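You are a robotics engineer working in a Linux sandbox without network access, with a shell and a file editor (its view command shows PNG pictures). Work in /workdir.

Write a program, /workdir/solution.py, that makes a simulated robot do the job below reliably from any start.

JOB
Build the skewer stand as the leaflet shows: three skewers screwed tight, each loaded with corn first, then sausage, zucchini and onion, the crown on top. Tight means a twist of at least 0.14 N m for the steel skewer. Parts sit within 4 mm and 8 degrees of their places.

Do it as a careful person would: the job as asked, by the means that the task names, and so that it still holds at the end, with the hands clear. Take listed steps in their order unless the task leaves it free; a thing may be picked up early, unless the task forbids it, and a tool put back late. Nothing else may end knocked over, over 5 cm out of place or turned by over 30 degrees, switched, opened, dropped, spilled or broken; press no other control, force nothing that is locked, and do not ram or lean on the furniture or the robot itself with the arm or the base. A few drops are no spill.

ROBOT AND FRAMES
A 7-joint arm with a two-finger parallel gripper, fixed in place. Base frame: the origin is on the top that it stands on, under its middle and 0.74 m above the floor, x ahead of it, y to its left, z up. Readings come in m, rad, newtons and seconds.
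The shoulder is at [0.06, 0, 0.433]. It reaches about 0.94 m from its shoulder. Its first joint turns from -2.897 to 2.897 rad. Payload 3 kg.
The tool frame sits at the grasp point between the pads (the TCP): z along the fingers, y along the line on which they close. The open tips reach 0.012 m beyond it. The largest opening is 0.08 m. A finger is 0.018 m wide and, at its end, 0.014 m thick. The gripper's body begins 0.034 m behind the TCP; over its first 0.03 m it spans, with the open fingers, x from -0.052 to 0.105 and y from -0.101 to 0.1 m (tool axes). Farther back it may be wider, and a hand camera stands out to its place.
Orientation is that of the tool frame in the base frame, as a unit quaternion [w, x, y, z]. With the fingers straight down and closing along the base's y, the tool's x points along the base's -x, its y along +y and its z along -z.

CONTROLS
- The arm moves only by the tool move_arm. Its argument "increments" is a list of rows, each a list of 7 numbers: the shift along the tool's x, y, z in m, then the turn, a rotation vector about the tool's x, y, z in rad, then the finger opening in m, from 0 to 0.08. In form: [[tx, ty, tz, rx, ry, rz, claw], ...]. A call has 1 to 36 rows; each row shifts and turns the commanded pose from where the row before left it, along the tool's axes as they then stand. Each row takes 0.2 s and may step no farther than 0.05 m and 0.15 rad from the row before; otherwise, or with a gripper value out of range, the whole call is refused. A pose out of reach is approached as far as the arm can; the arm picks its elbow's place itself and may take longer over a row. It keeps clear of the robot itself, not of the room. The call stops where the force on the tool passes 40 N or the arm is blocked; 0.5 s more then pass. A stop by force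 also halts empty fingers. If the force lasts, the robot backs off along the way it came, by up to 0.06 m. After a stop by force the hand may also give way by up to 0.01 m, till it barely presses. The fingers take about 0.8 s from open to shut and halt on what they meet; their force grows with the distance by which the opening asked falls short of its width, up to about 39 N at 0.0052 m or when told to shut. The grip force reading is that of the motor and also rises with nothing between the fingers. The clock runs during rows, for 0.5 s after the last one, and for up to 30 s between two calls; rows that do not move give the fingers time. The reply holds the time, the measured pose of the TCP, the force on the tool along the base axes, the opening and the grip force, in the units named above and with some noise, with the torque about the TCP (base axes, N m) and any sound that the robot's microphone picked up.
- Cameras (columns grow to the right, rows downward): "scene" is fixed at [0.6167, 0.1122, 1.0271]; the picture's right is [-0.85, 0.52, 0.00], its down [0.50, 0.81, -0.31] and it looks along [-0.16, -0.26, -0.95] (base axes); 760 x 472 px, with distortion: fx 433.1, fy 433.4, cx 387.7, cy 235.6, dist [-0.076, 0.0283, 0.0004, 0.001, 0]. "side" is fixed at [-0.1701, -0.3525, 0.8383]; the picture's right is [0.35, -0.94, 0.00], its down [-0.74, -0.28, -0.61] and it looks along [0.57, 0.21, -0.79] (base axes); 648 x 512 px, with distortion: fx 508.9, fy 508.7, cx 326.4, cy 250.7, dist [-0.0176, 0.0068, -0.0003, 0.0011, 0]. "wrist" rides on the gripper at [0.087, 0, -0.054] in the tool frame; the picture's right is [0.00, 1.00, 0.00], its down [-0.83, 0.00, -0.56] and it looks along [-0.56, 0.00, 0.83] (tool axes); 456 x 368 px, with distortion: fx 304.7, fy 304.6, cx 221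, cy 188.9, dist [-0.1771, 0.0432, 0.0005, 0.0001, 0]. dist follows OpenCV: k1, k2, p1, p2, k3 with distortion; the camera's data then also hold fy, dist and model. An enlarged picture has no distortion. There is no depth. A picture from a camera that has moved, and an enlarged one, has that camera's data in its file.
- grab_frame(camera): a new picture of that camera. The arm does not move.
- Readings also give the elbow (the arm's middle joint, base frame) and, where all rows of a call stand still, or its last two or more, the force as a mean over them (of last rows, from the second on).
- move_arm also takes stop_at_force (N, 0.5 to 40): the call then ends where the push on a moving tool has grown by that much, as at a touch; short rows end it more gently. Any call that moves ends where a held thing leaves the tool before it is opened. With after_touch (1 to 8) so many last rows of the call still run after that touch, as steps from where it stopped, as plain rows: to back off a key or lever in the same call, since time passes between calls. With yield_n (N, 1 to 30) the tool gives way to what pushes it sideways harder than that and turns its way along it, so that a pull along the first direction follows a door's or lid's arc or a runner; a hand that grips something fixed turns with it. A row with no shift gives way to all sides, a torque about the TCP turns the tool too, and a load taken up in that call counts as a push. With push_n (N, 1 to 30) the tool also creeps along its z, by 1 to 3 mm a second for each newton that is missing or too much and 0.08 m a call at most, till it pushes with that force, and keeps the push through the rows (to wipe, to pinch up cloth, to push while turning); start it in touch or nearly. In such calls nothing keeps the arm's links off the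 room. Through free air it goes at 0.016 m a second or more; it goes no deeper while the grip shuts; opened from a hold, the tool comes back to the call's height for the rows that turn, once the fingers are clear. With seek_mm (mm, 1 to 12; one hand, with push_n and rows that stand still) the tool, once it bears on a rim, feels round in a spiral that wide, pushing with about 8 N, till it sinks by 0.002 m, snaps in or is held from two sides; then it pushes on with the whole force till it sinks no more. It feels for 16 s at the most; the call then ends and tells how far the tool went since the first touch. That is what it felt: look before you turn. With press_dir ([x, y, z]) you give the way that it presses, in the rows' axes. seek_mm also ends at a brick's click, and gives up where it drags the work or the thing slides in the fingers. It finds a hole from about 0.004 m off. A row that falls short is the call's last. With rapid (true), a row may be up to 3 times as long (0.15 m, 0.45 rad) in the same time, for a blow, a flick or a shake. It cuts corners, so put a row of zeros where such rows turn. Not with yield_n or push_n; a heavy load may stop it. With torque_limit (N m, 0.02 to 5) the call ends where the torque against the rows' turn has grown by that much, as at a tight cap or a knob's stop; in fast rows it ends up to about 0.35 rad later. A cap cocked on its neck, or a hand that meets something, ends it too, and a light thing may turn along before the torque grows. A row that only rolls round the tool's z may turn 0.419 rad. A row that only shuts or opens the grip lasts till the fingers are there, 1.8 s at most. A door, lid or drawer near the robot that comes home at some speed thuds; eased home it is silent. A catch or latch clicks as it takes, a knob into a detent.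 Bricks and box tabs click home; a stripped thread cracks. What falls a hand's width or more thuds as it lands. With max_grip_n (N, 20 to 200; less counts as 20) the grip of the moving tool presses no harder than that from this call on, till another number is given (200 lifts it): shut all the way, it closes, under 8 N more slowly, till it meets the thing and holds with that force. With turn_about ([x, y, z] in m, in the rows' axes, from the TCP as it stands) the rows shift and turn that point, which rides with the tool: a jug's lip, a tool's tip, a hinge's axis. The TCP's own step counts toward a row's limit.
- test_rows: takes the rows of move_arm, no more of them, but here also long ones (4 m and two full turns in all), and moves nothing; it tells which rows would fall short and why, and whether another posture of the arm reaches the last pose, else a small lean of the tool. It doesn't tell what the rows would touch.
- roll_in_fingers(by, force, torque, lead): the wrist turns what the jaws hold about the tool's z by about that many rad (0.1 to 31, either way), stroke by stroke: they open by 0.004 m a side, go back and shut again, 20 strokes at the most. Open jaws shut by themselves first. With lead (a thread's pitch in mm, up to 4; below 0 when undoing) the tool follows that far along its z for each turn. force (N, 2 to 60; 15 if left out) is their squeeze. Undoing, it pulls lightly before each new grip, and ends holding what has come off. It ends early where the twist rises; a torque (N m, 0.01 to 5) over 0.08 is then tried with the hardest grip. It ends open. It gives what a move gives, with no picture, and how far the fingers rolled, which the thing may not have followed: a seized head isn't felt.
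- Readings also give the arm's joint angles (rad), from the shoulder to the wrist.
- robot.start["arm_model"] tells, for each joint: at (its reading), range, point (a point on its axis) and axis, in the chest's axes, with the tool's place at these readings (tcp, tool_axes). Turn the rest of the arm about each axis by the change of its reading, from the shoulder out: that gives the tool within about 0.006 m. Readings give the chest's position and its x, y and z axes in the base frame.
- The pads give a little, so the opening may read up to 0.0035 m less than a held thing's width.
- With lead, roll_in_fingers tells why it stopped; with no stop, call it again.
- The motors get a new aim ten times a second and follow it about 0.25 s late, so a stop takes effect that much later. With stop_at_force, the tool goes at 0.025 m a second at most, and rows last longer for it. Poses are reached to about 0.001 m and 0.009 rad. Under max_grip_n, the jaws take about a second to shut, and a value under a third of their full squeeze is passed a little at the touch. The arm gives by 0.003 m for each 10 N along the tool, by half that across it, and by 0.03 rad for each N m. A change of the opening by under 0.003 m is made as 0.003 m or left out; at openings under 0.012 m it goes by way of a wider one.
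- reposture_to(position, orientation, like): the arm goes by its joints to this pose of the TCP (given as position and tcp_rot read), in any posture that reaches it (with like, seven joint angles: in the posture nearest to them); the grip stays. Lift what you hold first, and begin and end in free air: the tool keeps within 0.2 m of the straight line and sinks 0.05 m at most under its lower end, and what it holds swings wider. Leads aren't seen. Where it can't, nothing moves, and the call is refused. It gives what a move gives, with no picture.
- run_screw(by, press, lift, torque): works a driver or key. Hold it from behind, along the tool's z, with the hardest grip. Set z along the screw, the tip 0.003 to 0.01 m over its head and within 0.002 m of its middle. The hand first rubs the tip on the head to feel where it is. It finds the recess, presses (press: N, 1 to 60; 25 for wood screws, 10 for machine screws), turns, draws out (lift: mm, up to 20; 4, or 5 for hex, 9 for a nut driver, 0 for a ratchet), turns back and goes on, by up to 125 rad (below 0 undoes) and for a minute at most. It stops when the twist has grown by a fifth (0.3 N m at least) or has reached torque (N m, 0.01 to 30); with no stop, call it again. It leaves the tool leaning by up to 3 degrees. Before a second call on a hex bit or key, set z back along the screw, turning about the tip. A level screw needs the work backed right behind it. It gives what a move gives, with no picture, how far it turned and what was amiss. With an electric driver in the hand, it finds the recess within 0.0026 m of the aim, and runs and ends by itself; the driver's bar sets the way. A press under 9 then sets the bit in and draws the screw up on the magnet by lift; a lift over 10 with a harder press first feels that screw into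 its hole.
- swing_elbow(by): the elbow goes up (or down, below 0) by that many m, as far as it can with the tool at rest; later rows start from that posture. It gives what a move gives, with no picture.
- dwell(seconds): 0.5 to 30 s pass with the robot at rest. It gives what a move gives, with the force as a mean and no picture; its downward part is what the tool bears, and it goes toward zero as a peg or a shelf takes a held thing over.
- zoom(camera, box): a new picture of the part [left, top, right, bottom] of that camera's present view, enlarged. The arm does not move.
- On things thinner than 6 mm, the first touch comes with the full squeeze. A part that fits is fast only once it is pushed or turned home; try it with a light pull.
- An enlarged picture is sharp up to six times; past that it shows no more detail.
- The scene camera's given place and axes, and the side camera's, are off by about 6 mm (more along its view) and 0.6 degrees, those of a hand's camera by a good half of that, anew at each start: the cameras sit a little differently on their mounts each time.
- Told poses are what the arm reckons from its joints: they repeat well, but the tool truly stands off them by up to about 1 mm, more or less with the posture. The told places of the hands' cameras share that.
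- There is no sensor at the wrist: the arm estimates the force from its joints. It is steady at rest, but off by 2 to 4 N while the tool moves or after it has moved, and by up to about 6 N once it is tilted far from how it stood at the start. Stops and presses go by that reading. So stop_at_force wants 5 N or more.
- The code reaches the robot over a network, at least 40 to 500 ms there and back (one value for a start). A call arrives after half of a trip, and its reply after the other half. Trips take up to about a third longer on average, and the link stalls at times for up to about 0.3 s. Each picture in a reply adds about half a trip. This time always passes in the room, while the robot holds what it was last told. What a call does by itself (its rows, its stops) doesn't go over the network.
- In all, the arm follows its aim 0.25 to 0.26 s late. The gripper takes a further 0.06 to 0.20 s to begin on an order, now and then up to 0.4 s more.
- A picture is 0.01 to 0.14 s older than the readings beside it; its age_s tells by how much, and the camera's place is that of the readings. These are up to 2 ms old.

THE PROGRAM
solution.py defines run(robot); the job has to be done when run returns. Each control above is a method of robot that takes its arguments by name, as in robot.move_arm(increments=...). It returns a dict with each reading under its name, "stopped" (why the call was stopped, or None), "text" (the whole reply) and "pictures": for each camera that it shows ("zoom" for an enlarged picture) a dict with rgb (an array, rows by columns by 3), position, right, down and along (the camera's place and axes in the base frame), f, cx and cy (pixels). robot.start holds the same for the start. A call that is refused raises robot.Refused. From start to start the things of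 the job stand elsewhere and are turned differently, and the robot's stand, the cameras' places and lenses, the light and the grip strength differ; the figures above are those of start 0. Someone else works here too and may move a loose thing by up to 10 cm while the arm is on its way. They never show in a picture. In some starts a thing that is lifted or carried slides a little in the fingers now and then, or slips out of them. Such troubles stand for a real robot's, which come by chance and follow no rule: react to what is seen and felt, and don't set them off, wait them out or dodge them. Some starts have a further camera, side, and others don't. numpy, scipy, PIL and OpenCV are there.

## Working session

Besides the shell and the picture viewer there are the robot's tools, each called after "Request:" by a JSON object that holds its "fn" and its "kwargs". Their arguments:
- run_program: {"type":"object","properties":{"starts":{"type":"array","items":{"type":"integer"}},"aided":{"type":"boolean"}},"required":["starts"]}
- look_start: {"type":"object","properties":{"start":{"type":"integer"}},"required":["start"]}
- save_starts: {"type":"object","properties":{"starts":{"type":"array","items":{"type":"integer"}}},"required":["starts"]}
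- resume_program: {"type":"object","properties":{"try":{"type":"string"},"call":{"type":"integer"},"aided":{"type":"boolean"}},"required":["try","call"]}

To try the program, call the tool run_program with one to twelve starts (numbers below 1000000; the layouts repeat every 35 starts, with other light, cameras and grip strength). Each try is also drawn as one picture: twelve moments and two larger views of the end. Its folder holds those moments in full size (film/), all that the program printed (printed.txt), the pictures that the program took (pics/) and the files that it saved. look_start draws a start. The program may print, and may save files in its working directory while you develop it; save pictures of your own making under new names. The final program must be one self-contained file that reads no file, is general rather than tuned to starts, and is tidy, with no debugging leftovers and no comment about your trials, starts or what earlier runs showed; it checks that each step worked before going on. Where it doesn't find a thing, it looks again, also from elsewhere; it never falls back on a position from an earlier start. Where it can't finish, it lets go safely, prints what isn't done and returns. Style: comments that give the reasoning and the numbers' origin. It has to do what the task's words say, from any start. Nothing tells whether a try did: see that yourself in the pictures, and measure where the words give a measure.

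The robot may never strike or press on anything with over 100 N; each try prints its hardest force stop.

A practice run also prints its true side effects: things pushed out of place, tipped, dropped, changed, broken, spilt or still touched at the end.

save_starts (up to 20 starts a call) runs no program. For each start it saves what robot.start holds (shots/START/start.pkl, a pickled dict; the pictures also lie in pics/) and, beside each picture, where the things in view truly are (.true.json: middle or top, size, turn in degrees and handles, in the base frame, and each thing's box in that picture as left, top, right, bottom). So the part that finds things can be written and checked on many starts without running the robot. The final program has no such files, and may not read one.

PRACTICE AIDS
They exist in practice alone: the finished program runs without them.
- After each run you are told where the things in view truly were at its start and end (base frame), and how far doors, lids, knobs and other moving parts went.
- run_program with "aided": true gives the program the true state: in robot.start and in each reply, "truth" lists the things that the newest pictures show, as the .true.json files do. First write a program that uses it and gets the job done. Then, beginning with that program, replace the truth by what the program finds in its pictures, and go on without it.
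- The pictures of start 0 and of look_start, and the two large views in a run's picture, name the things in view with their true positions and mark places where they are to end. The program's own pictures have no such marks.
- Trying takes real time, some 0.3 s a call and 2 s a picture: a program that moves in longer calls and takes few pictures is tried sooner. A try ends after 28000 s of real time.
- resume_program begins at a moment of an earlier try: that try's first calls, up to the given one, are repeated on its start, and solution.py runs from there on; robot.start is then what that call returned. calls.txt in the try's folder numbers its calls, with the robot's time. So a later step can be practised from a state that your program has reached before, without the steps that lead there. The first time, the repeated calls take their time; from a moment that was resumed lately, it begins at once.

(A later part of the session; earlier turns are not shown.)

```bash
cd /workdir && wc -l src/*.py && cat src/i_scout.py
```

```text
   104 src/a_base.py
    49 src/b_sizes.py
    96 src/c_view.py
   191 src/d_fit.py
   196 src/e_spot.py
   246 src/f_world.py
    80 src/f_xroom.py
   139 src/g_arm.py
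   485 src/h_plan.py
   305 src/i_scout.py
   255 src/j_hand.py
   193 src/k_job.py
  2339 total


# ------------------------------------------------------------------------------------- finding things

# How far the hand camera may sit from its told place, by the robot's description; most along its view.
SEAT_DOUBT = np.array([0.003, 0.003, 0.007, 0.006, 0.006, 0.006])


class Setback(Exception):
    """A step went wrong in a way that another try may mend."""


class Scout:
    """Finds the room, the pan and the parts, and keeps track of them."""

    def __init__(self, robot):
        self.robot, self.arm, self.camera = robot, Arm(robot), Camera(robot.start)
        self.layout, self.held, self.surveyed = None, None, False
        self.way_out = []  # poses from the present work up to where the hand may travel
        self.mirages = []  # places where the fingers found nothing of a part that seemed to lie there

    def look(self):
        picture = self.robot.grab_frame(camera="wrist")["pictures"]["wrist"]
        return View(picture, self.camera, self.arm.reading["opening"])

    def move(self, poses, **options):
        if not self.arm.follow(list(poses), **options):
            if self.layout:
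                self.layout.bumps.append(self.arm.tool)
            raise Setback(self.arm.reading["stopped"])

    def route_to(self, goal):
        return self.layout.route(self.arm.tool, goal, self.arm.reading["opening"], self.held)

    def travel(self, goal):
        route = self.route_to(goal)
        if route.gap < LEAST:
            raise Setback("there is no clear way")
        self.move(route.path, rest=2)
        self.arm.lift_elbow()

    def withdraw(self):
        """Go up by the way that was planned, from its nearest pose on."""
        way, self.way_out = list(self.way_out), []
        if way:
            nearest = np.argmin([np.linalg.norm(tool[:3, 3] - self.arm.tool[:3, 3]) for tool in way])
            self.move(way[min(nearest + 1, len(way) - 1):])

    def aloft(self, radius, height):
        """An easy, upright pose at the hand's present bearing."""
        now = polar(self.arm.tool)
        return from_polar(now.bearing, radius, height, np.clip(now.twist, -0.5, 1.0))

    def unwind(self):
        """Turn a wound arm back, so high that it may sink by 0.05 on the way, as its description says.

        Where the robot finds no way to, it does farther out, where the upper arm stands upright.
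        """
        height = 0.42 if self.held else 0.36
        for goal in (self.aloft(0.4, height), self.aloft(0.53, height)):
            if self.arm.winding > 1.0 and self.layout.gaps(goal[None, None], WIDE_OPEN)[0] > ENOUGH:
                self.travel(goal)
                with suppress(self.robot.Refused):
                    self.arm.swing_to(goal)

    def survey(self):
        """Look all round from high up, where nothing stands, then closer where needed."""
        self.camera = Camera(self.robot.start)
        start = polar(self.arm.tool)
        self.move(arc(self.arm.tool, from_polar(start.bearing, 0.36, 0.42, start.twist)))
        views = []
        for angle in np.linspace(1, -1, 7) * np.copysign(TURN / 4, start.bearing):
            self.arm.swing_to(from_polar(angle, 0.35, 0.48, 0, lean_y=0.33))
            views.append(self.look())
        self.camera.wood = wood_colour(views)
        self.layout = Planner(find_room(views))
        self.find_pan(views)
        around = self.circle_pan(HOVER)
        self.fit_pan(around, SEAT_DOUBT)
        views += around
        self.layout.room = find_room(views)  # better, now that the camera's seat is known
        for view in views:
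            self.notice(view)
        list(self.search(NEEDED))
        # With all tall parts known, the hand can go low. Views from two heights fix the seat's depth.
        self.fit_pan(around + self.circle_pan(0.1), SEAT_DOUBT)
        self.camera.doubt, self.surveyed = 0.002, True

    def looks_at(self, points):
        """A view of each of these places that can be seen, and each from somewhere else."""
        eyes = []
        for point in points:
            tool = self.layout.vantage(point, eyes)
            self.unwind()
            if tool is not None and self.layout.route(self.arm.tool, tool, WIDE_OPEN, self.held).gap > LEAST:
                self.travel(tool)
                view = self.look()
                eyes.append(view.eye)
                yield view

    def looks_round(self, first=()):
        """Views of some places and then of the whole table, twice over. Each covers about 0.4 by 0.5."""
        room = self.layout.room
        grid = place(room.corner, list(product((0.15, 0.4, 0.65), (0.15, 0.45, 0.72), [0.0])))
        start = first[0] if first else room.corner[:3, 3]
        return self.looks_at([*first, *sorted(grid[room.distance(grid) > 0], key=partial(apart, start))] * 2)

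    def find_pan(self, views):
        """Find the pan roughly: in these views, or else by looking round."""
        for batch in chain([views], ([view] for view in self.looks_round())):
            found = [one for view in batch for one in spot(view, "pan", *view.footprint(), least=0.4)
                     if self.layout.room.shows(view.eye, one.pose[:3, 3], 0.05)]
            if found:
                self.layout.pan = max(found, key=lambda one: one.score).pose
                return
        raise Setback("the pan is nowhere to be seen")

    def circle_pan(self, height, count=4, bare=True):
        """Views of the pan from up to four sides; bare ones leave out what stands on it."""
        middle, now = self.layout.pan[:3, 3], polar(self.arm.tool).twist
        radius = max(apart(middle, SHOULDER), 0.33)  # the arm cannot hold the hand upright any nearer
        twists = sorted((-1.0, 0.3, 1.6, 2.9), key=lambda twist: abs(twist - now))[:count]
        views = []
        for twist in sorted(twists, reverse=bool(now > np.mean(twists))):
            path = descents(from_polar(bearing(middle), radius, height, twist)[None], max(HOVER - height, 0))
            if self.layout.gaps(path, WIDE_OPEN, self.held)[0] > ENOUGH:
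                self.travel(path[0, -1])
                self.way_out = path[0]
                self.move(path[0, :1], rest=2)
                views.append(self.hide_known(self.look()) if bare else self.look())
                self.withdraw()
        return views

    def fit_pan(self, views, seat_doubt=FIXED):
        """Measure the pan in several views. The camera's true seat is the one with which they agree."""
        if not views:
            raise Setback("the hand cannot get over the pan")
        pan = self.layout.pan
        for shift, reach, share in ((0.004, 0.015, 1), (0.0013, 0.003, 0.6)):
            doubt = (shift, shift, 0, 0, 0, 10 * shift)  # the handle's end lies 0.1 from the middle
            pan, support, _ = fit(pan_shape, pan, views, doubt, reach, share * seat_doubt)
        if support < 0.65:
            raise Setback("the pan is not where it was")
        self.layout.pan = pan

    def follow_pan(self, moved=False):
        """The pan is loose: measure it anew after work on it, and search for it if it has gone."""
        height = HOVER + (GRIPS[self.held.kind].height if self.held else 0)
        if not moved:
            views = self.circle_pan(height, 2)
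            with suppress(Setback):
                self.fit_pan(views)
                return
        self.find_pan([self.look()])
        self.fit_pan(self.circle_pan(height))

    def locate_pan(self, view):
        """Measure the pan anew in a view taken from where the hand is about to work."""
        self.hide_known(view)
        found = likelier(*(fit(pan_shape, self.layout.pan, [view], (shift, shift, 0, 0, 0, turn), 3 * shift)
                           for shift, turn in ((0.001, 0.005), (0.003, 0.03))))
        if found.count < 40:  # less than a quarter of its outline is in sight
            return
        if found.support < 0.6:
            raise Setback("the pan is not where it was")
        self.layout.pan = found.pose

    def watch_pan(self, view):
        """The hand must not go down beside a stand that someone has moved."""
        middle = self.layout.pan[:3, 3]
        found = spot(view, "pan", middle, 0.22, least=0.5)
        if found and apart(found[0].pose[:3, 3], middle) > 0.015:
            raise Setback("the pan is not where it was")

    def hide_known(self, view, also=()):
        """Leave what stands on the pan, what the hand holds and some other parts out of a view."""
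        held = [Part(self.held.kind, view.tool @ self.held.pose)] if self.held else []
        for part in [*self.layout.built(), *held, *also]:
            hide_part(view, part.kind, part.pose)
        return view

    def plain_sight(self, view, part):
        """Whether a view must show a part, if that is where it is thought to be."""
        top = place(part.pose, top_of(part.kind) * UP)
        steep = unit(view.eye - top) @ part.pose[:3, 2] > 0.75
        whole = view.tones(circle(0.028, 0, 12, top)).seen.all()
        return steep and whole and self.layout.room.in_line(view.eye, top)

    def plausible(self, view, kind, top):
        """Whether a loose part can be where a view shows the like of its top."""
        room = self.layout.room
        ring = any(apart(top, crown.spot) < STUD_CIRCLE + 0.008 for crown in self.sure_of("crown"))
        if kind == "skewer" and (ring or not room.shows_steel(top)):  # the crown's rings look like a foot
            return False
        return room.shows(view.eye, top) and apart(top, self.layout.pan[:3, 3]) > PAN_RADIUS

    def notice(self, view):
        """Bring the list of loose parts up to date with a view; a near one counts more than a far one."""
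        self.hide_known(view)
        found = [(kind, one) for kind in NEEDED for one in spot(view, kind, *view.footprint())]
        confirmed = []
        # The corn's pale core looks like a zucchini, so corn wins where both are seen in one place.
        for kind, one in sorted(found, key=lambda entry: (entry[0] != "corn", -entry[1].score)):
            top = place(one.pose, top_of(kind) * UP)
            if self.plausible(view, kind, top) and all(apart(top, other.spot) >= 0.02 for other in confirmed):
                there = [part for part in self.layout.loose if apart(part.spot, top) < 0.02]
                corn = [part for part in there if (part.kind, kind) == ("corn", "zucchini")]
                confirmed += corn or [self.credit(kind, one, np.linalg.norm(view.eye - top), there)]
        for part in self.layout.loose:
            if part not in confirmed and self.plain_sight(view, part):
                part.belief -= SURE * ramp(np.linalg.norm(view.eye - part.spot), 0.7, 0.35)
        self.layout.loose = [part for part in self.layout.loose if part.belief > 0]

    def credit(self, kind, sighting, distance, there):
        """Count a sighting for a part of its kind, and against the others thought to be there."""
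        part = next((part for part in there if part.kind == kind), None)
        if part is None:
            part = Part(kind, sighting.pose, 0.0)
            self.layout.loose.append(part)
        moved = distance < 0.4 and apart(part.spot, sighting.pose[:3, 3]) > 0.008
        if distance < part.seen_from or moved:
            part.pose, part.seen_from = self.layout.room.rests(kind, sighting.pose)[0], distance
        gain = 1.5 * (sighting.score - 0.3) * ramp(distance, 1.1, 0.4)
        for other in {part, *there}:
            other.belief = min(1.0, other.belief + (gain if other is part else -gain))
        return part

    def sure_of(self, kind):
        return [part for part in self.layout.loose
                if part.kind == kind and part.belief >= SURE and part.misses < 2]

    def knows(self, wanted):
        return all(len(self.sure_of(kind)) >= count for kind, count in wanted.items())

    def search(self, wanted, first=()):
        """Look round till so many loose parts of each kind are known; yields the views."""
        doubtful = [part.spot for part in self.layout.likely() if part.kind in wanted and part.belief < SURE]
        views = self.looks_round([*first, *doubtful])
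        while not self.knows(wanted) and (view := next(views, None)):
            self.notice(view)
            yield view

    def search_fallen(self, kind, count, first):
        """Search till so many loose parts of a kind are known, or return the first that is found down.

        The search may take such a one for upright, so all that it newly finds is examined too. A place
        where the fingers have twice found nothing is passed over.
        """
        cleared = [part.spot for part in self.sure_of(kind)]
        cleared += [one for one, other in combinations(self.mirages, 2) if apart(one, other) < 0.03]
        for view in self.search({kind: count}, first):
            if kind == "crown":  # it is too wide and low to topple
                continue
            self.hide_known(view, [part for part in self.layout.loose if part.belief >= SURE])
            upright = [part.spot + top_of(kind) / 2 * UP for part in self.sure_of(kind)]
            for middle in upright + spot_askew(view, kind, self.layout.room):
                if all(apart(middle, other) > 0.03 for other in cleared):
                    cleared.append(middle)
                    if fallen := self.examine(kind, middle):
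                        return fallen
        return None

    def examine(self, kind, middle):
        """The part of this kind that three views show about here, if it is down or lies in the pan."""
        views = list(self.looks_at([middle] * 3))
        for view in views:
            self.notice(view)
        if len(views) < 2:
            return None
        here = [part for part in self.sure_of(kind) if apart(part.spot, middle) < 0.03]
        others = [part for part in self.layout.loose if part.belief >= SURE and part not in here]
        frame = fallen_pose(kind, middle, [self.hide_known(view, others) for view in views], self.layout.room)
        if frame is not None and here and tilt(frame) < 0.35:  # on the board's edge a slice leans by 0.25
            return None
        self.layout.loose = [part for part in self.layout.loose if part not in here]
        return None if frame is None else Part(kind, frame)

    def locate(self, part, views):
        """Measure a part's pose exactly; returns whether the last view bears it out."""
        room, shape = self.layout.room, SHAPES[part.kind]
        rise, lean = (0.002, 0.08) if part.kind in FOODS else (0, 0)  # a slice may be propped up
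        yaw = 0.05 if part.kind == "crown" else 0
        top = pose(place(part.pose, top_of(part.kind) * UP), part.pose[:3, :3])
        found = max((fit(shape, guess, views, (0.003, 0.003, rise, lean, lean, yaw), 0.01)
                     for guess in [*room.rests(part.kind, top), part.pose]), key=lambda one: one.support)
        if tilt(found.pose) < 0.07:  # then it lies flat, and its height is known
            found = fit(shape, room.flat(found.pose), views, (0.0015, 0.0015, 0, 0, 0, yaw / 4), 0.003)
        last = fit(shape, found.pose, views[-1:], FIXED, 0.0)
        if last.support < 0.33 or last.count < 24:
            return False
        part.pose, part.seen_from = found.pose, 0.0
        return True

    def in_place(self, part):
        """Whether a part on the stand is seen within the job's 0.004 of its place, from any side."""
        def seen(view):
            found = fit(SHAPES[part.kind], part.pose, [view], (0.0006, 0.0006, 0.004, 0.02, 0.02, 0), 0.004)
            if part.kind == "crown":  # the holes under its rings would pass for them, so its knob must show
                knob = view.tones(place(found.pose, circle(0.006, KNOB_TOP)))
                shows = found.support > 0.5 and red(knob).mean() > 0.5
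            else:
                shows = found.support > 0.6
            return shows and found.count >= 24 and abs(found.pose - part.pose)[2, 3] < 0.004

        return seen(self.look()) or any(map(seen, self.circle_pan(HOVER + 0.03, bare=False)))
```

```bash
cd /workdir && cat src/e_spot.py
```

```text
# ------------------------------------------------------------------------------------- spotting parts

# A view is read on a level square at the height of a part's top. There the part has its true size
# and is round, wherever it appears in the picture.
CELL = 0.0015  # a pixel, seen from 0.45
Sighting = namedtuple("Sighting", "score pose")


def ring_mean(layer, inner, outer, cell=CELL):
    """For each cell of a square, the layer's mean over a ring round it."""
    distance = apart(square((0, 0), np.ceil(outer / cell) * cell, cell, 0), (0, 0))
    kernel = ramp(distance, outer + cell / 2, outer - cell / 2)
    if inner:
        kernel *= ramp(distance, inner - cell / 2, inner + cell / 2)
    return cv2.filter2D(layer.astype(np.float32), -1, kernel / kernel.sum(), borderType=cv2.BORDER_CONSTANT)


def summits(score, points, least, spacing, cell=CELL):
    """The scores and places where a score peaks above least, best first."""
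    size = 2 * int(spacing / cell) + 1
    score = score.astype(np.float32)
    tops = (score >= cv2.dilate(score, np.ones((size, size)))) & (score > least)
    return sorted(zip(score[tops], points[tops]), key=lambda top: -top[0])


def likeness(tones, colour):
    """How well tones fit a colour: 1 within its ranges, and falling off as far as the grain spreads."""
    warm = tones.warm - tones.warm.clip(*colour.warm)
    pink = tones.pink - tones.pink.clip(*colour.pink)
    return tones.seen * np.exp(-0.5 * ((warm / 0.19) ** 2 + (pink / 0.115) ** 2))


def steel(tones):
    """Bare metal mirrors the ceiling, so it is far cooler than wood."""
    return tones.seen * ramp(tones.warm, -0.25, -0.45)


def red(tones):
    """The crown's knob. A sausage is less pink, an onion's skin pinker and cooler."""
    return tones.seen * ramp(tones.pink, 0.35, 0.52) * ramp(tones.pink - tones.warm, 0.9, 0.68)


def iron(tones, scene):
    """The pan is as cool as steel, but far darker than most of a scene."""
    usual = np.percentile(scene.bright[scene.seen], 75) if scene.seen.any() else 0
    return steel(tones) * ramp(tones.bright, usual - 0.3, usual - 0.6)


def spot_slices(kind, view, centre, half):
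    """Slices lying flat: a disc of the cut face's colour with a dark hole, which jar lids lack."""
    food = FOODS[kind]
    inner = 0.014 if kind == "corn" else 0.006  # corn has a pale core
    outer, height = food.radius - 0.004, food.height + BOARD_HEIGHT / 2  # on the table or on the board
    points = square(centre, half, CELL, height)
    tones = view.tones(points)
    hole = ring_mean(tones.bright, 0.006, 0.009) - ring_mean(tones.bright, 0, 0.003)
    score = ring_mean(likeness(tones, food.cut), inner, outer) * hole.clip(0, 1)
    for _, point in summits(score, points, 0.08, 0.012):
        # Edges and print pass that test on average; a slice passes it on all of eight sides.
        middle, rim, face = (view.tones(circle(radius, 0, count, point))
                             for radius, count in ((0.002, 8), (0.0075, 32), ((inner + outer) / 2, 32)))
        depth = rim.bright.reshape(8, -1).mean(1).min() - middle.bright.mean()
        sides = np.sort(likeness(face, food.cut).reshape(8, -1).mean(1))
        value = rim.seen.all() * ramp(depth, 0.03, 0.25) * (sides.mean() + sides[1]) / 2
        yield Sighting(value, pose(point - height * UP))


def spot_skewers(view, centre, half):
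    """Standing skewers: the foot's top is a small cool disc, not as pink as onion, with wood all round."""
    points = square(centre, half, CELL, FOOT_HEIGHT)
    tones = view.tones(points)
    step = ring_mean(tones.warm, 0.016, 0.021) - ring_mean(tones.warm, 0.005, 0.012)
    score = ring_mean(steel(tones), 0.005, 0.012) * ramp(step, 0.1, 0.7)
    score *= ramp(ring_mean(steel(tones), 0.017, 0.022), 0.5, 0.15)
    score *= ramp(ring_mean(tones.pink, 0.005, 0.012), 0.4, 0.25) * (ring_mean(tones.seen, 0, 0.018) > 0.9)
    for value, point in summits(score, points, 0.2, 0.015):
        yield Sighting(value, pose(point - FOOT_HEIGHT * UP))


def spot_crown(view, centre, half):
    """A red knob with three steel arms."""
    points = square(centre, half, CELL, 0.03)
    tones = view.tones(points)
    score = ring_mean(red(tones), 0, 0.007) - ring_mean(red(tones), 0.016, 0.022)
    score *= ring_mean(tones.seen, 0, 0.018) > 0.9  # half a knob would give a wrong middle and heading
    angles = np.radians(np.arange(0, 360, 3))
    spokes = level(angles)[:, None] * np.linspace(0.018, 0.036, 8)[:, None]
    for _, point in summits(score, points, 0.3, 0.015):
        around = view.tones(spokes + [*point[:2], RING_HEIGHT])
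        arms = (steel(around) + 0.4 * ~around.seen).mean(1).reshape(3, -1).mean(0)
        contrast = arms - np.roll(arms, len(arms) // 2)  # against the gaps between the arms
        contrast = (contrast + np.roll(contrast, 1) + np.roll(contrast, -1)) / 3
        yield Sighting(contrast.max(), pose([*point[:2], 0], angles[contrast.argmax()] * UP))


def spot_pan(view, centre, half):
    """A large, dark, colourless disc with a handle."""
    cell = 2 * CELL
    points = square(centre, half, cell, PAN_HEIGHT)
    tones = view.tones(points)
    dark = iron(tones, tones)
    score = ring_mean(dark, 0.068, 0.082, cell) - ring_mean(dark, 0.089, 0.103, cell)
    angles = np.radians(np.arange(0, 360, 2))
    handle = np.array(list(product(np.linspace(0.09, 0.104, 4), np.linspace(-0.018, 0.018, 9), [-0.003])))
    for value, point in summits(score, points, 0.45, 0.05, cell):
        handles = np.array([place(pose(point, angle * UP), handle) for angle in angles])
        match = iron(view.tones(handles), tones).mean(1)
        yield Sighting(value * match.max(), pose(point - PAN_HEIGHT * UP, angles[match.argmax()] * UP))


SPOTTERS = {"pan": spot_pan, "skewer": spot_skewers, "crown": spot_crown,
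            **{kind: partial(spot_slices, kind) for kind in FOODS}}


def spot(view, kind, centre, half, least=0.3):
    """Upright parts of a kind that the view shows in a square round a place, best first."""
    found = (one for one in SPOTTERS[kind](view, centre, half) if one.score >= least)
    return sorted(found, key=lambda one: -one.score)


def spot_askew(view, kind, room):
    """Middles of what may be a fallen part: a patch of a slice's skin, or a foot of steel."""
    cell, radius = 2 * CELL, FOODS[kind].radius if kind in FOODS else FOOT_RADIUS
    points = square(*view.footprint(), cell, radius)
    tones = view.tones(points)
    layer = likeness(tones, FOODS[kind].skin) if kind in FOODS else steel(tones) * (1 - iron(tones, tones))
    score = ring_mean(layer, 0, radius, cell) - 2 * ring_mean(layer, radius + 0.006, radius + 0.012, cell)
    return [point for _, point in summits(score, points, 0.2, 0.03, cell)
            if room.shows(view.eye, point) and (kind in FOODS or room.shows_steel(point))
            and room.distance(line(point, point + 0.05 * UP, 0.05)).min() > 0.012]


def slice_match(food, view, middles, axes):
    """For guessed poses of a slice: how much of it a view would show, and how much of that fits."""
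    outward = np.tile(circle(1, 0, 18), (4, 1))
    steps = np.repeat([[-3], [-1], [1], [3]], 18, 0)
    # Four rings on the skin and two on each face; all these points stand for about the same area.
    skin = food.radius * outward + steps / 8 * food.height * UP
    faces = food.radius * (0.55 + 0.1 * abs(steps)) * outward + np.sign(steps) * food.height / 2 * UP
    points = np.vstack([skin, faces]) @ axes + middles
    normals = np.vstack([outward, np.sign(steps) * UP]) @ axes
    tones = view.tones(points)
    area = tones.seen * dot(unit(view.eye - points), normals)[..., 0].clip(0)
    on_skin = np.arange(points.shape[1]) < len(skin)
    match = np.where(on_skin, likeness(tones, food.skin), likeness(tones, food.cut))
    return area.sum(1), (area * match).sum(1)


def skewer_match(room, view, middles, axes):
    """The same for a toppled skewer: its upper side is cooler or brighter than what lies on both sides."""
    heights = np.r_[np.repeat([0.004, 0.014], 3), np.linspace(0.026, 0.15, 16)][:, None]
    offsets = np.r_[[-0.006, 0, 0.006] * 2, np.zeros(16)][:, None]  # six points on the foot, then the rod
    radii = np.where(heights < FOOT_HEIGHT, FOOT_RADIUS, ROD_RADIUS)
    points = middles + (heights - FOOT_HEIGHT / 2) * axes[:, 2:]
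    across = unit(np.cross(axes[:, 2:], view.eye - middles))
    left, right = (view.tones(points + side * (radii + 0.0035) * across) for side in (-1, 1))
    inside = view.tones(points + offsets * across + 0.8 * radii * UP)
    step = np.maximum(np.minimum(left.warm, right.warm) - inside.warm,
                      0.5 * (inside.bright - np.maximum(left.bright, right.bright)))
    seen = left.seen & inside.seen & right.seen & room.shows_steel(points)
    return seen.sum(1), (seen * (points[..., 2] > 0) * ramp(step, 0, 0.3)).sum(1)


def fit_askew(kind, middle, views, room):
    """The pose of a slice or a skewer that may lie any way, from guesses ever closer round the best."""
    match = partial(slice_match, FOODS[kind]) if kind in FOODS else partial(skewer_match, room)
    neutral = 0.5 if kind in FOODS else 0.2  # a point that fits less than this counts against a guess
    best, random = np.tile([*middle, 0, 0], (20, 1)), np.random.default_rng(0)
    for shift, turn in zip((0.004, 0.005, 0.004, 0.003, 0.0015, 0.0007), (1.1, 0.4, 0.15, 0.07, 0.04, 0.02)):
        scatter = random.normal(size=(200, *best.shape)) * (shift, shift, shift, turn, turn)
        guesses = np.vstack([best, *(best + scatter)])
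        axes = Rotation.from_rotvec(np.pad(guesses[:, 3:], ((0, 0), (0, 1)))).as_matrix().transpose(0, 2, 1)
        shown, right = np.sum([match(view, guesses[:, None, :3], axes) for view in views], 0)
        order = np.argsort(neutral * shown - right)
        best, winner = guesses[order[:len(best)]], order[0]
    frame = pose(best[0, :3], axes[winner].T)
    if kind in FOODS and tilt(frame) > np.pi / 2:  # its faces are alike
        frame = frame @ FINGERS_DOWN
    return Fit(frame @ pose(-top_of(kind) / 2 * UP), right[winner] / max(shown[winner], 1), shown[winner])


def fallen_pose(kind, middle, views, room):
    """The pose of a slice or a skewer that lies or stands about here, or None if the views show none."""
    found = fit_askew(kind, middle, views, room)
    if kind == "skewer":
        doubt = (0.007, 0.007, 0.008, 0, 0, 0)  # it may stand on the table, in the pan or on a stud
        standing = fit(skewer_shape, pose((*middle[:2], 0.008)), views, doubt, 0.02)
        if standing.support > 0.7 and standing.count > 90:
            return standing.pose
    elif found.support > 0.55 and tilt(found.pose) < 0.7:  # face up, its edges tell more than its colours
        found = fit(SHAPES[kind], found.pose, views, (0.003, 0.003, 0.003, 0.15, 0.15, 0), 0.008)
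        return found.pose if found.support > 0.5 else None
    # A real part fits by 0.8 or more. Any bright edge looks much like a thin rod, so that must fit best.
    return found.pose if found.support > (0.7 if kind in FOODS else 0.78) and found.count > 35 else None
```

```bash
cd /workdir && cat src/j_hand.py src/k_job.py
```

```text
# ------------------------------------------------------------------------------------- handling parts

FOOD_GRIP, FULL_GRIP = 20, 200  # N; the gentlest that the robot offers, and no limit
# A hole leaves 0.001 of play. Where a part catches on a rim, it is tried again on two rings round the
# aim (tool axes). The camera is least sure along x, so that comes first.
PECKS = [np.zeros(3), *circle(0.0011, 0, 6)[[0, 3, 1, 4, 2, 5]],
         *circle(0.0022, 0, 10)[[0, 5, 1, 6, 9, 4, 2, 7, 8, 3]]]


def squared(kind, frame):
    """A part's pose in tool axes once the flat pads have closed on it."""
    height, axis = GRIPS[kind].height, unit(frame[:3, 2] * [1, 0, 1])
    turn = pose(turn=np.cross(frame[:3, 2], axis)) @ frame
    return pose(place(frame, height * UP) * [1, 0, 1] - height * axis, turn[:3, :3])


class Handler(Scout):
    """Takes parts, watches them in the fingers, and lets them go."""

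    def __init__(self, robot):
        super().__init__(robot)
        self.in_sight = None  # the held part's pose as the camera measured it last
        self.width = None  # how wide it is between the fingers

    def first_in_reach(self, plans, what):
        for plan in plans[:4]:
            route = self.route_to(plan.path[-1])
            if route.gap > LEAST and self.arm.reaches([*route.path, *plan.path[::-1]]):
                return plan
        raise Setback(f"there is no way to {what}")

    def in_vain(self, part, plan, why):
        """Note a failed try, so that the next goes for another part or comes from another side."""
        part.misses += 1
        self.layout.bumps.append(plan.path[0])
        return Setback(f"the {part.kind} {why}")

    def come_over(self, goal, opening):
        """Travel to where the empty hand is to go down. There, a wound arm would swing its forearm aside."""
        self.arm.opening = opening
        self.travel(goal)
        if self.arm.winding > 1.2:
            self.unwind()
            self.travel(goal)

    def reach_down(self, plans, what):
        """Put the open fingers round something, by the best of these plans. Returns that one."""
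        plan = self.first_in_reach(plans, f"grip {what}")
        self.come_over(plan.path[-1], plan.opening)
        self.way_out = plan.path
        self.move(plan.path[::-1], stop_at_force=TOUCH + 2)  # a long way, on which the reading wanders more
        return plan

    def close_in(self, part, planner):
        """Bring the open fingers to just before a part, looking on the way. Returns the plan.

        One view cannot tell a slice that is propped up from one that lies flat a little farther off,
        so the earlier views count too when the hand has to come anew.
        """
        views, part.seen_from = [], np.inf  # the first look outweighs all that were taken in passing
        for _ in range(4):
            plan, planned = self.first_in_reach(planner(), f"reach the {part.kind}"), part.pose
            self.come_over(plan.path[-1], WIDE_OPEN)
            views.append(self.look())
            self.notice(views[-1])
            self.watch_pan(views[-1])
            if part not in self.layout.loose or part.belief < SURE:
                raise self.in_vain(part, plan, "is not where it was")
            self.locate(part, views[-3:])
            plan, planned = self.layout.adapted(plan, planned, part), part.pose
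            if plan is None:
                continue
            self.way_out, self.arm.opening = plan.path, plan.opening
            self.move(plan.path[:1:-1], rest=2)
            views.append(self.look())
            if not self.locate(part, views[-3:]):
                raise self.in_vain(part, plan, "does not look as it should")
            plan = self.layout.adapted(plan, planned, part)
            if plan is not None:
                self.way_out = plan.path
                return plan
            self.withdraw()
        raise Setback(f"the {part.kind} cannot be approached")

    def make_room(self, part):
        """Pull a slice to a better place, if it lies where the hand would hardly get round it."""
        plans = [] if part.misses else self.layout.plan_take(part, self.arm.tool)
        if any(plan.gap > ENOUGH / 2 for plan in plans):
            return
        pull = self.layout.best_pull(part, self.arm.tool)
        if pull is None:
            return
        plan = self.close_in(part, lambda: self.layout.plan_drag(part, pull, self.arm.tool))
        self.move([shifted(plan.path[0], 0.005 * UP)], stop_at_force=TOUCH)
        self.arm.sink(0.009, gently=0.009)
        self.move(self.arm.tool @ plan.work[1:], push_n=TOUCH, stop_at_force=3 * TOUCH)
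        part.pose, part.seen_from = shifted(part.pose, pull), np.inf
        self.way_out = descents(self.arm.tool[None], 0.1)[0]
        self.withdraw()

    def take(self, part, puts=None):
        """Pick up an upright part; puts is as for Planner.plan_take."""
        if part.kind in FOODS:
            self.make_room(part)
        plan = self.close_in(part, lambda: self.layout.plan_take(part, self.arm.tool, puts))
        if not self.arm.follow(list(plan.path[1::-1]), stop_at_force=TOUCH):
            raise self.in_vain(part, plan, "lies where the hand meets something")
        self.grasp(Part(part.kind, squared(part.kind, inverse(self.arm.tool) @ part.pose)))
        self.in_sight = self.measure_held(self.look(), self.held.pose, 0.002).pose
        if not self.gripping():
            self.let_go()
            raise self.in_vain(part, plan, "is not between the fingers")
        self.layout.loose.remove(part)
        self.withdraw()

    def grasp(self, held):
        self.arm.grip(0.0, max_grip_n=FOOD_GRIP if held.kind in FOODS else FULL_GRIP)
        self.held, self.width = held, GRIPS[held.kind].width

    def gripping(self):
        """Whether the opening fits the held part; by the robot's description the pads give by 0.0035."""
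        return -0.004 < self.arm.reading["opening"] - self.width < 0.003

    def measure_held(self, view, guess, reach):
        """The held part's pose in tool axes. A skewer shows only a circle, so only where its foot is."""
        doubt = np.array([0.5, 0.5, 0.5, 12, 12, 12]) * reach
        doubt[{"skewer": 2, "crown": 6}.get(self.held.kind, 5):] = 0
        found = fit(SHAPES[self.held.kind], view.tool @ guess, [view], doubt, reach)
        return found._replace(pose=inverse(view.tool) @ found.pose)

    def check_grip(self, view):
        """Compare the held part with how it looked when it was gripped, and follow it if it has slid."""
        kind = self.held.kind
        if not self.gripping():
            raise Setback(f"the {kind} has slipped")
        now = likelier(*(self.measure_held(view, self.in_sight, reach) for reach in (0.002, 0.008)))
        ring = circle(0.015, top_of(kind), 8)
        before, after = (view.pixels(place(view.tool @ frame, ring)) for frame in (self.in_sight, now.pose))
        pixel = np.linalg.norm(place(view.tool, now.pose[:3, 3]) - view.eye) / view.focal[0]
        slide = np.linalg.norm(after - before, axis=1).mean() * pixel
        if now.support < (0.48 if kind in FOODS else 0.3) or slide > 0.002:  # steel shows few edges
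            raise Setback(f"the {kind} has slid in the fingers")
        if slide > 0.0007:  # less is within the error of the measurement
            self.held.pose = squared(kind, now.pose @ inverse(self.in_sight) @ self.held.pose)
            self.in_sight = now.pose

    def let_go(self):
        self.arm.grip(min(GRIPS[self.held.kind].width + RELEASE, WIDE_OPEN))
        self.held = None

    def set_down(self):
        """Stand the held part on a free, level place. It is in doubt till it is seen there."""
        held, layout, plans = self.held, self.layout, []
        entry = HOVER - inverse(held.pose)[2, 3]
        turns = headings(12)[:4] if held.kind == "crown" else [pose()]
        for where in layout.free_places(held.kind, self.arm.tool[:3, 3])[:60:2]:
            for turn in turns:
                plans += layout.plan_put(held, pose(where) @ turn, entry, self.arm.tool)
            if any(plan.gap > ENOUGH for plan in plans):
                break
        plan = self.first_in_reach(best_first(plans), f"set the {held.kind} down")
        self.travel(plan.path[-1])
        self.way_out = plan.path
        # It may have slid in the fingers, so the last 0.02, and 0.008 beyond, are felt out.
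        if self.arm.sink(entry - 0.012):
            self.arm.sink(0.028, gently=0.028)
        layout.loose.append(Part(held.kind, layout.room.flat(self.arm.tool @ held.pose), 0.9 * SURE))
        self.let_go()
        self.withdraw()

    def stand_up(self, fallen):
        """Pick up a part that has fallen over, or into the pan, and stand it on the table."""
        self.layout.loose = [part for part in self.layout.loose if apart(part.spot, fallen.spot) > 0.03]
        plan = self.reach_down(self.layout.plan_pick_up(fallen, self.arm.tool), f"the fallen {fallen.kind}")
        if fallen.kind == "skewer" and tilt(fallen.pose) > 0.35:
            # The camera tells a rod's height only to 0.005, so the fingertips feel their way down past it.
            depth = apart(place(inverse(fallen.pose), self.arm.tool[:3, 3]), (0, 0)) + 0.004
            if not self.arm.sink(depth, gently=depth):
                self.move([shifted(self.arm.tool, 0.001 * UP)])
        self.grasp(Part(fallen.kind, plan.work))
        if fallen.kind in FOODS:  # it may be held askew or by its faces
            self.width = max(self.arm.reading["opening"], top_of(fallen.kind))
        if not self.gripping():
            self.mirages.append(fallen.spot)
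            raise Setback(f"the fallen {fallen.kind} is not between the fingers")
        self.move([shifted(self.arm.tool, (STUD_TOP - SEATED) * UP)])  # it may have landed on a stud
        self.withdraw()
        self.set_down()

    def find(self, kind, count, first=()):
        """Search till so many loose parts of a kind stand ready; one that is down may take two moves."""
        for _ in range(3):
            self.arm.opening = WIDE_OPEN
            fallen = self.search_fallen(kind, count, first)
            if fallen is None:
                return
            self.stand_up(fallen)
            first = ()

    def lower_onto(self, plan, deep_enough):
        """Line the held part up by eye and lower it along a plan, till its underside is deep enough."""
        on_pan = inverse(self.layout.pan) @ plan.path[0] @ self.held.pose
        bottom, top = plan.path[[0, -1], 2, 3]
        self.travel(plan.path[-1])
        self.way_out = descents(plan.path[:1], max(top, HOVER) - bottom)[0]
        for aside in PECKS:
            view = self.look()
            self.check_grip(view)
            self.locate_pan(view)
            goal = self.layout.pan @ on_pan @ inverse(self.held.pose)
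            goal = shifted(goal, goal[:3, :3] @ aside * [1, 1, 0])
            self.arm.steer(self.held.spot, place(goal, self.held.spot))
            self.arm.sink(self.arm.tool[2, 3] - goal[2, 3], gently=2.5 * ABOVE)
            if self.gripping() and place(self.arm.tool, self.held.spot)[2] < deep_enough:
                return
            # It caught. Come down to the next look as to the first, so that the joints' play is the same.
            self.move([shifted(goal, (top - bottom + over) * UP) for over in (0.003, 0)], rest=1)
        raise Setback(f"the {self.held.kind} does not go on")

    def get_free(self):
        """Open the fingers unless they hold a loose part, and get the hand up."""
        if self.held and not self.gripping():
            self.let_go()
        elif not self.held and self.arm.reading["grip_force"] > 5:
            self.arm.grip(min(self.arm.reading["opening"] + RELEASE, WIDE_OPEN))
        self.withdraw()

    def threaded(self, kind, below):
        """Whether a part that slipped out right over a tip has found its own way on; it then counts."""
        for index in (2, 1, 0):  # the crown counts to the last stack
            stack, home = self.layout.stacks[index], self.layout.home(kind, index)
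            if stack and len(stack) == list(NEEDED).index(kind) and apart(home[:3, 3], below) < 0.03:
                self.arm.grip(WIDE_OPEN)
                self.follow_pan()
                if self.in_place(Part(kind, self.layout.home(kind, index))):
                    stack.append(kind)
                return kind in stack
        return False

    def recover(self):
        """After a setback: get the hand up and empty, and find out where things are now."""
        held, below = self.held, self.arm.tool[:3, 3] * [1, 1, 0]
        self.get_free()
        if not self.surveyed:
            return
        if not held:
            self.notice(self.look())
        elif not self.held and not self.threaded(held.kind, below):  # it has slipped out
            self.find(held.kind, self.layout.missing(held.kind), [below])
        self.unwind()
        self.follow_pan()
        if self.held:
            self.set_down()


# -------------------------------------------------------------------------------------------- the job

TRIES = 8  # for each step
LEAD = 0.001  # the thread's pitch
# A skewer is seated after three turns, and it follows the fingers to within 4 %. Much more would do
# harm: a seated rod rolls between the pads and drags the pan along.
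SPIN = 3.18 * TURN
TIGHT = 0.14  # N m, as the job asks
WRENCH_GRIP = 30  # N; on a foot that gives about 0.3 N m, and more would twist the pan round
STROKES = (1, 1, 1, 5 / 6, 4 / 6, 3 / 6)  # on a foot, as shares of the longest


class Builder(Handler):
    """The leaflet's steps. Each can be begun again after a setback."""

    def __init__(self, robot):
        super().__init__(robot)
        self.to_spin = 0.0  # how far the newest skewer has yet to be turned by its rod

    def steps(self):
        steps = {"find the parts": self.survey, "make room round the pan": self.draw_pan}
        for index in range(3):
            steps[f"screw on skewer {index + 1}"] = partial(self.screw_on, index)
            steps[f"tighten skewer {index + 1}"] = partial(self.tighten, index)
        for kind, index in product(FOODS, range(3)):
            steps[f"put {kind} on skewer {index + 1}"] = partial(self.load, kind, index)
        return {**steps, "put the crown on": partial(self.load, "crown", 2)}

    def persist(self, name, step, recover):
        """Do a step, recovering and trying again after each setback; returns whether it is done."""
        for attempt in range(TRIES):
            try:
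                if attempt:
                    recover()
                step()
                return True
            except (Setback, self.robot.Refused) as why:
                print(f"Try {attempt + 1} to {name} failed: {why}")
        return False

    def fetch(self, kind, puts):
        """Take the part of this kind that is surest and, of equals, most in the way: nearest to the pan."""
        def rank(part):
            return apart(part.spot, self.layout.pan[:3, 3]) - 2 * part.belief + 0.3 * part.misses

        self.unwind()
        self.find(kind, 1)
        parts = [part for part in self.layout.loose if part.kind == kind]
        if not parts:
            raise Setback(f"no {kind} is to be seen")
        self.take(min(parts, key=rank), puts)

    def draw_pan(self):
        """Draw the pan forward a little if it stands so near the leaflet that a foot could not be turned."""
        plans = self.layout.plan_draw(self.arm.tool)
        if plans:
            plan = self.reach_down(plans, "a stud")
            self.arm.grip(0.0)
            self.layout.pan = shifted(self.layout.pan, plan.work)
            self.way_out = backed(plan.path, plan.work, 1)
            self.move(self.way_out[:1], stop_at_force=3 * TOUCH)
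            self.arm.grip(plan.opening)
            self.withdraw()
            self.follow_pan(moved=True)

    def turning(self, index, start, angle, step=0.14, lead=0.0):
        """Poses that turn the hand clockwise about a stud, sinking by lead for each turn."""
        stud = self.layout.stud(index)
        return [stud @ pose(-lead * turned / TURN * UP, -turned * UP) @ inverse(stud) @ start
                for turned in np.linspace(0, angle, 2 + int(angle / step))[1:]]

    def set_on(self, index):
        """Set a skewer on its stud. Returns the plan for turning it, with the fingers still on its rod."""
        _, self.layout.order = self.layout.best_order(self.layout.pan)
        self.fetch("skewer", partial(self.layout.plan_strokes, index))
        plan = self.first_in_reach(self.layout.plan_strokes(index, self.held), "screw the skewer on")
        # The aim lies below the thread's start, so that a touch ends the way down.
        down = plan._replace(path=np.array([shifted(plan.path[0], -0.004 * UP), plan.path[-1]]))
        self.lower_onto(down, (THREAD_START + STUD_TOP) / 2)
        self.held, self.to_spin = None, SPIN
        self.layout.stacks[index].append("skewer")
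        return plan

    def screw_on(self, index):
        """Spin a skewer down by its rod, stroke by stroke."""
        if self.layout.stacks[index]:
            plan = self.reach_down(self.layout.plan_strokes(index), "the rod")
        else:
            plan = self.set_on(index)
        start = self.arm.tool
        self.way_out = descents(start[None], HOVER - start[2, 3])[0]
        strokes = max(1, int(np.ceil(self.to_spin / plan.work)))
        angle = self.to_spin / strokes
        # Each stroke returns the way it went, so the fingers find the rod where they left it; at
        # both ends two rows give them time. Only an upright hand turns quickly without straying.
        poses = [start, *self.turning(index, start, angle, 0.3 if tilt(start) > np.pi - 0.05 else 0.14, LEAD)]
        there, back = poses + poses[-1:] * 2, poses[::-1] + poses[:1] * 2
        rows = self.arm.rows(there + back, start, [0.0] * len(there) + [plan.opening] * len(back))
        self.arm.opening = plan.opening
        for _ in range(strokes):
            if not self.arm.send(rows, rapid=True):
                raise Setback(self.arm.reading["stopped"])
            self.to_spin -= angle
        self.withdraw()

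    def wrench(self, index, start, angle, opening):
        """Grip a skewer's foot, turn it, let go and turn back. Returns the twist at the stroke's end.

        The torque reading wanders by 0.1 N m with every move, but by only half that as the fingers
        open, so the twist is taken to be what drops then.
        """
        self.arm.grip(0.0, max_grip_n=WRENCH_GRIP)
        if abs(self.arm.reading["opening"] - 2 * FOOT_RADIUS) > 0.004:
            raise Setback("the skewer's foot is not between the fingers")
        there = self.turning(index, start, angle)
        self.move(there)
        loaded = self.arm.reading["wrist_torque"][2]
        self.arm.grip(opening)
        twist = loaded - self.arm.reading["wrist_torque"][2]
        self.move(there[-2::-1] + [start])
        return twist

    def tighten(self, index):
        """The thin rod slips before it is tight, so the last 25 degrees are turned by the foot.

        The pads bite on it only once in 30 degrees, and best in a brisk stroke. So three strokes sweep
        more than that; the others end earlier, to feel the twist in a bite. A low reading is a reason
        to tighten again, but it is too unsure to leave the stand unfinished for it.
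        """
        layout, twist = self.layout, TIGHT
        for _ in range(3):
            if twist < TIGHT / 2:  # it hardly resists, so it may not be down yet
                self.to_spin = SPIN / 2
                self.screw_on(index)
            self.unwind()
            self.follow_pan()
            if not layout.plan_tighten(index):  # the nearest loose part is in the way
                self.take(min(layout.likely(), key=lambda part: apart(part.spot, layout.pan[:3, 3])))
                self.set_down()
            plan = self.reach_down(layout.plan_tighten(index), "the foot")
            start = self.arm.tool
            twists = [self.wrench(index, start, share * plan.work, plan.opening) for share in STROKES]
            twist = np.mean(sorted(twists)[-2:])
            self.withdraw()
            self.follow_pan()
            if twist >= TIGHT + 0.03:  # the two highest of six noisy readings overstate it by so much
                return
        print(f"Skewer {index + 1} was turned till the pads slipped; the twist felt like {twist:.2f} N m.")

    def load(self, kind, index):
        """Thread a slice, or the crown, over the tips. It slides the rest of the way by its weight."""
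        layout, stack = self.layout, self.layout.stacks[index]

        def puts(held):
            return layout.plan_load(held, index, self.arm.tool)

        if kind not in stack:
            self.fetch(kind, puts)
            self.lower_onto(self.first_in_reach(puts(self.held), f"put the {kind} on"), TIPS - ABOVE)
            self.let_go()
            stack.append(kind)
            self.withdraw()
        self.arm.grip(WIDE_OPEN)
        if not self.in_place(Part(kind, layout.home(kind, index))):
            # It may only be hidden. It has gone astray if there is a loose one too many.
            self.find(kind, layout.missing(kind) + 1)
            if self.knows({kind: layout.missing(kind) + 1}):
                stack.remove(kind)
                raise Setback(f"the {kind} is not on the stand")
            print(f"The {kind} went on, but could not be seen in its place.")

    def stand_clear(self):
        """Leave the hand empty and high over the table."""
        self.get_free()
        if self.held:
            self.set_down()
        if self.layout:
            self.travel(self.aloft(0.4, 0.4))


def run(robot):
    builder = Builder(robot)
    left = builder.steps()
    try:
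        for name, step in list(left.items()):
            if not builder.persist(name, step, builder.recover):
                break
            del left[name]
    finally:
        builder.persist("take the hand away", builder.stand_clear, builder.get_free)
        print(f"Not done: {', '.join(left)}." if left else "The stand is built.")
```

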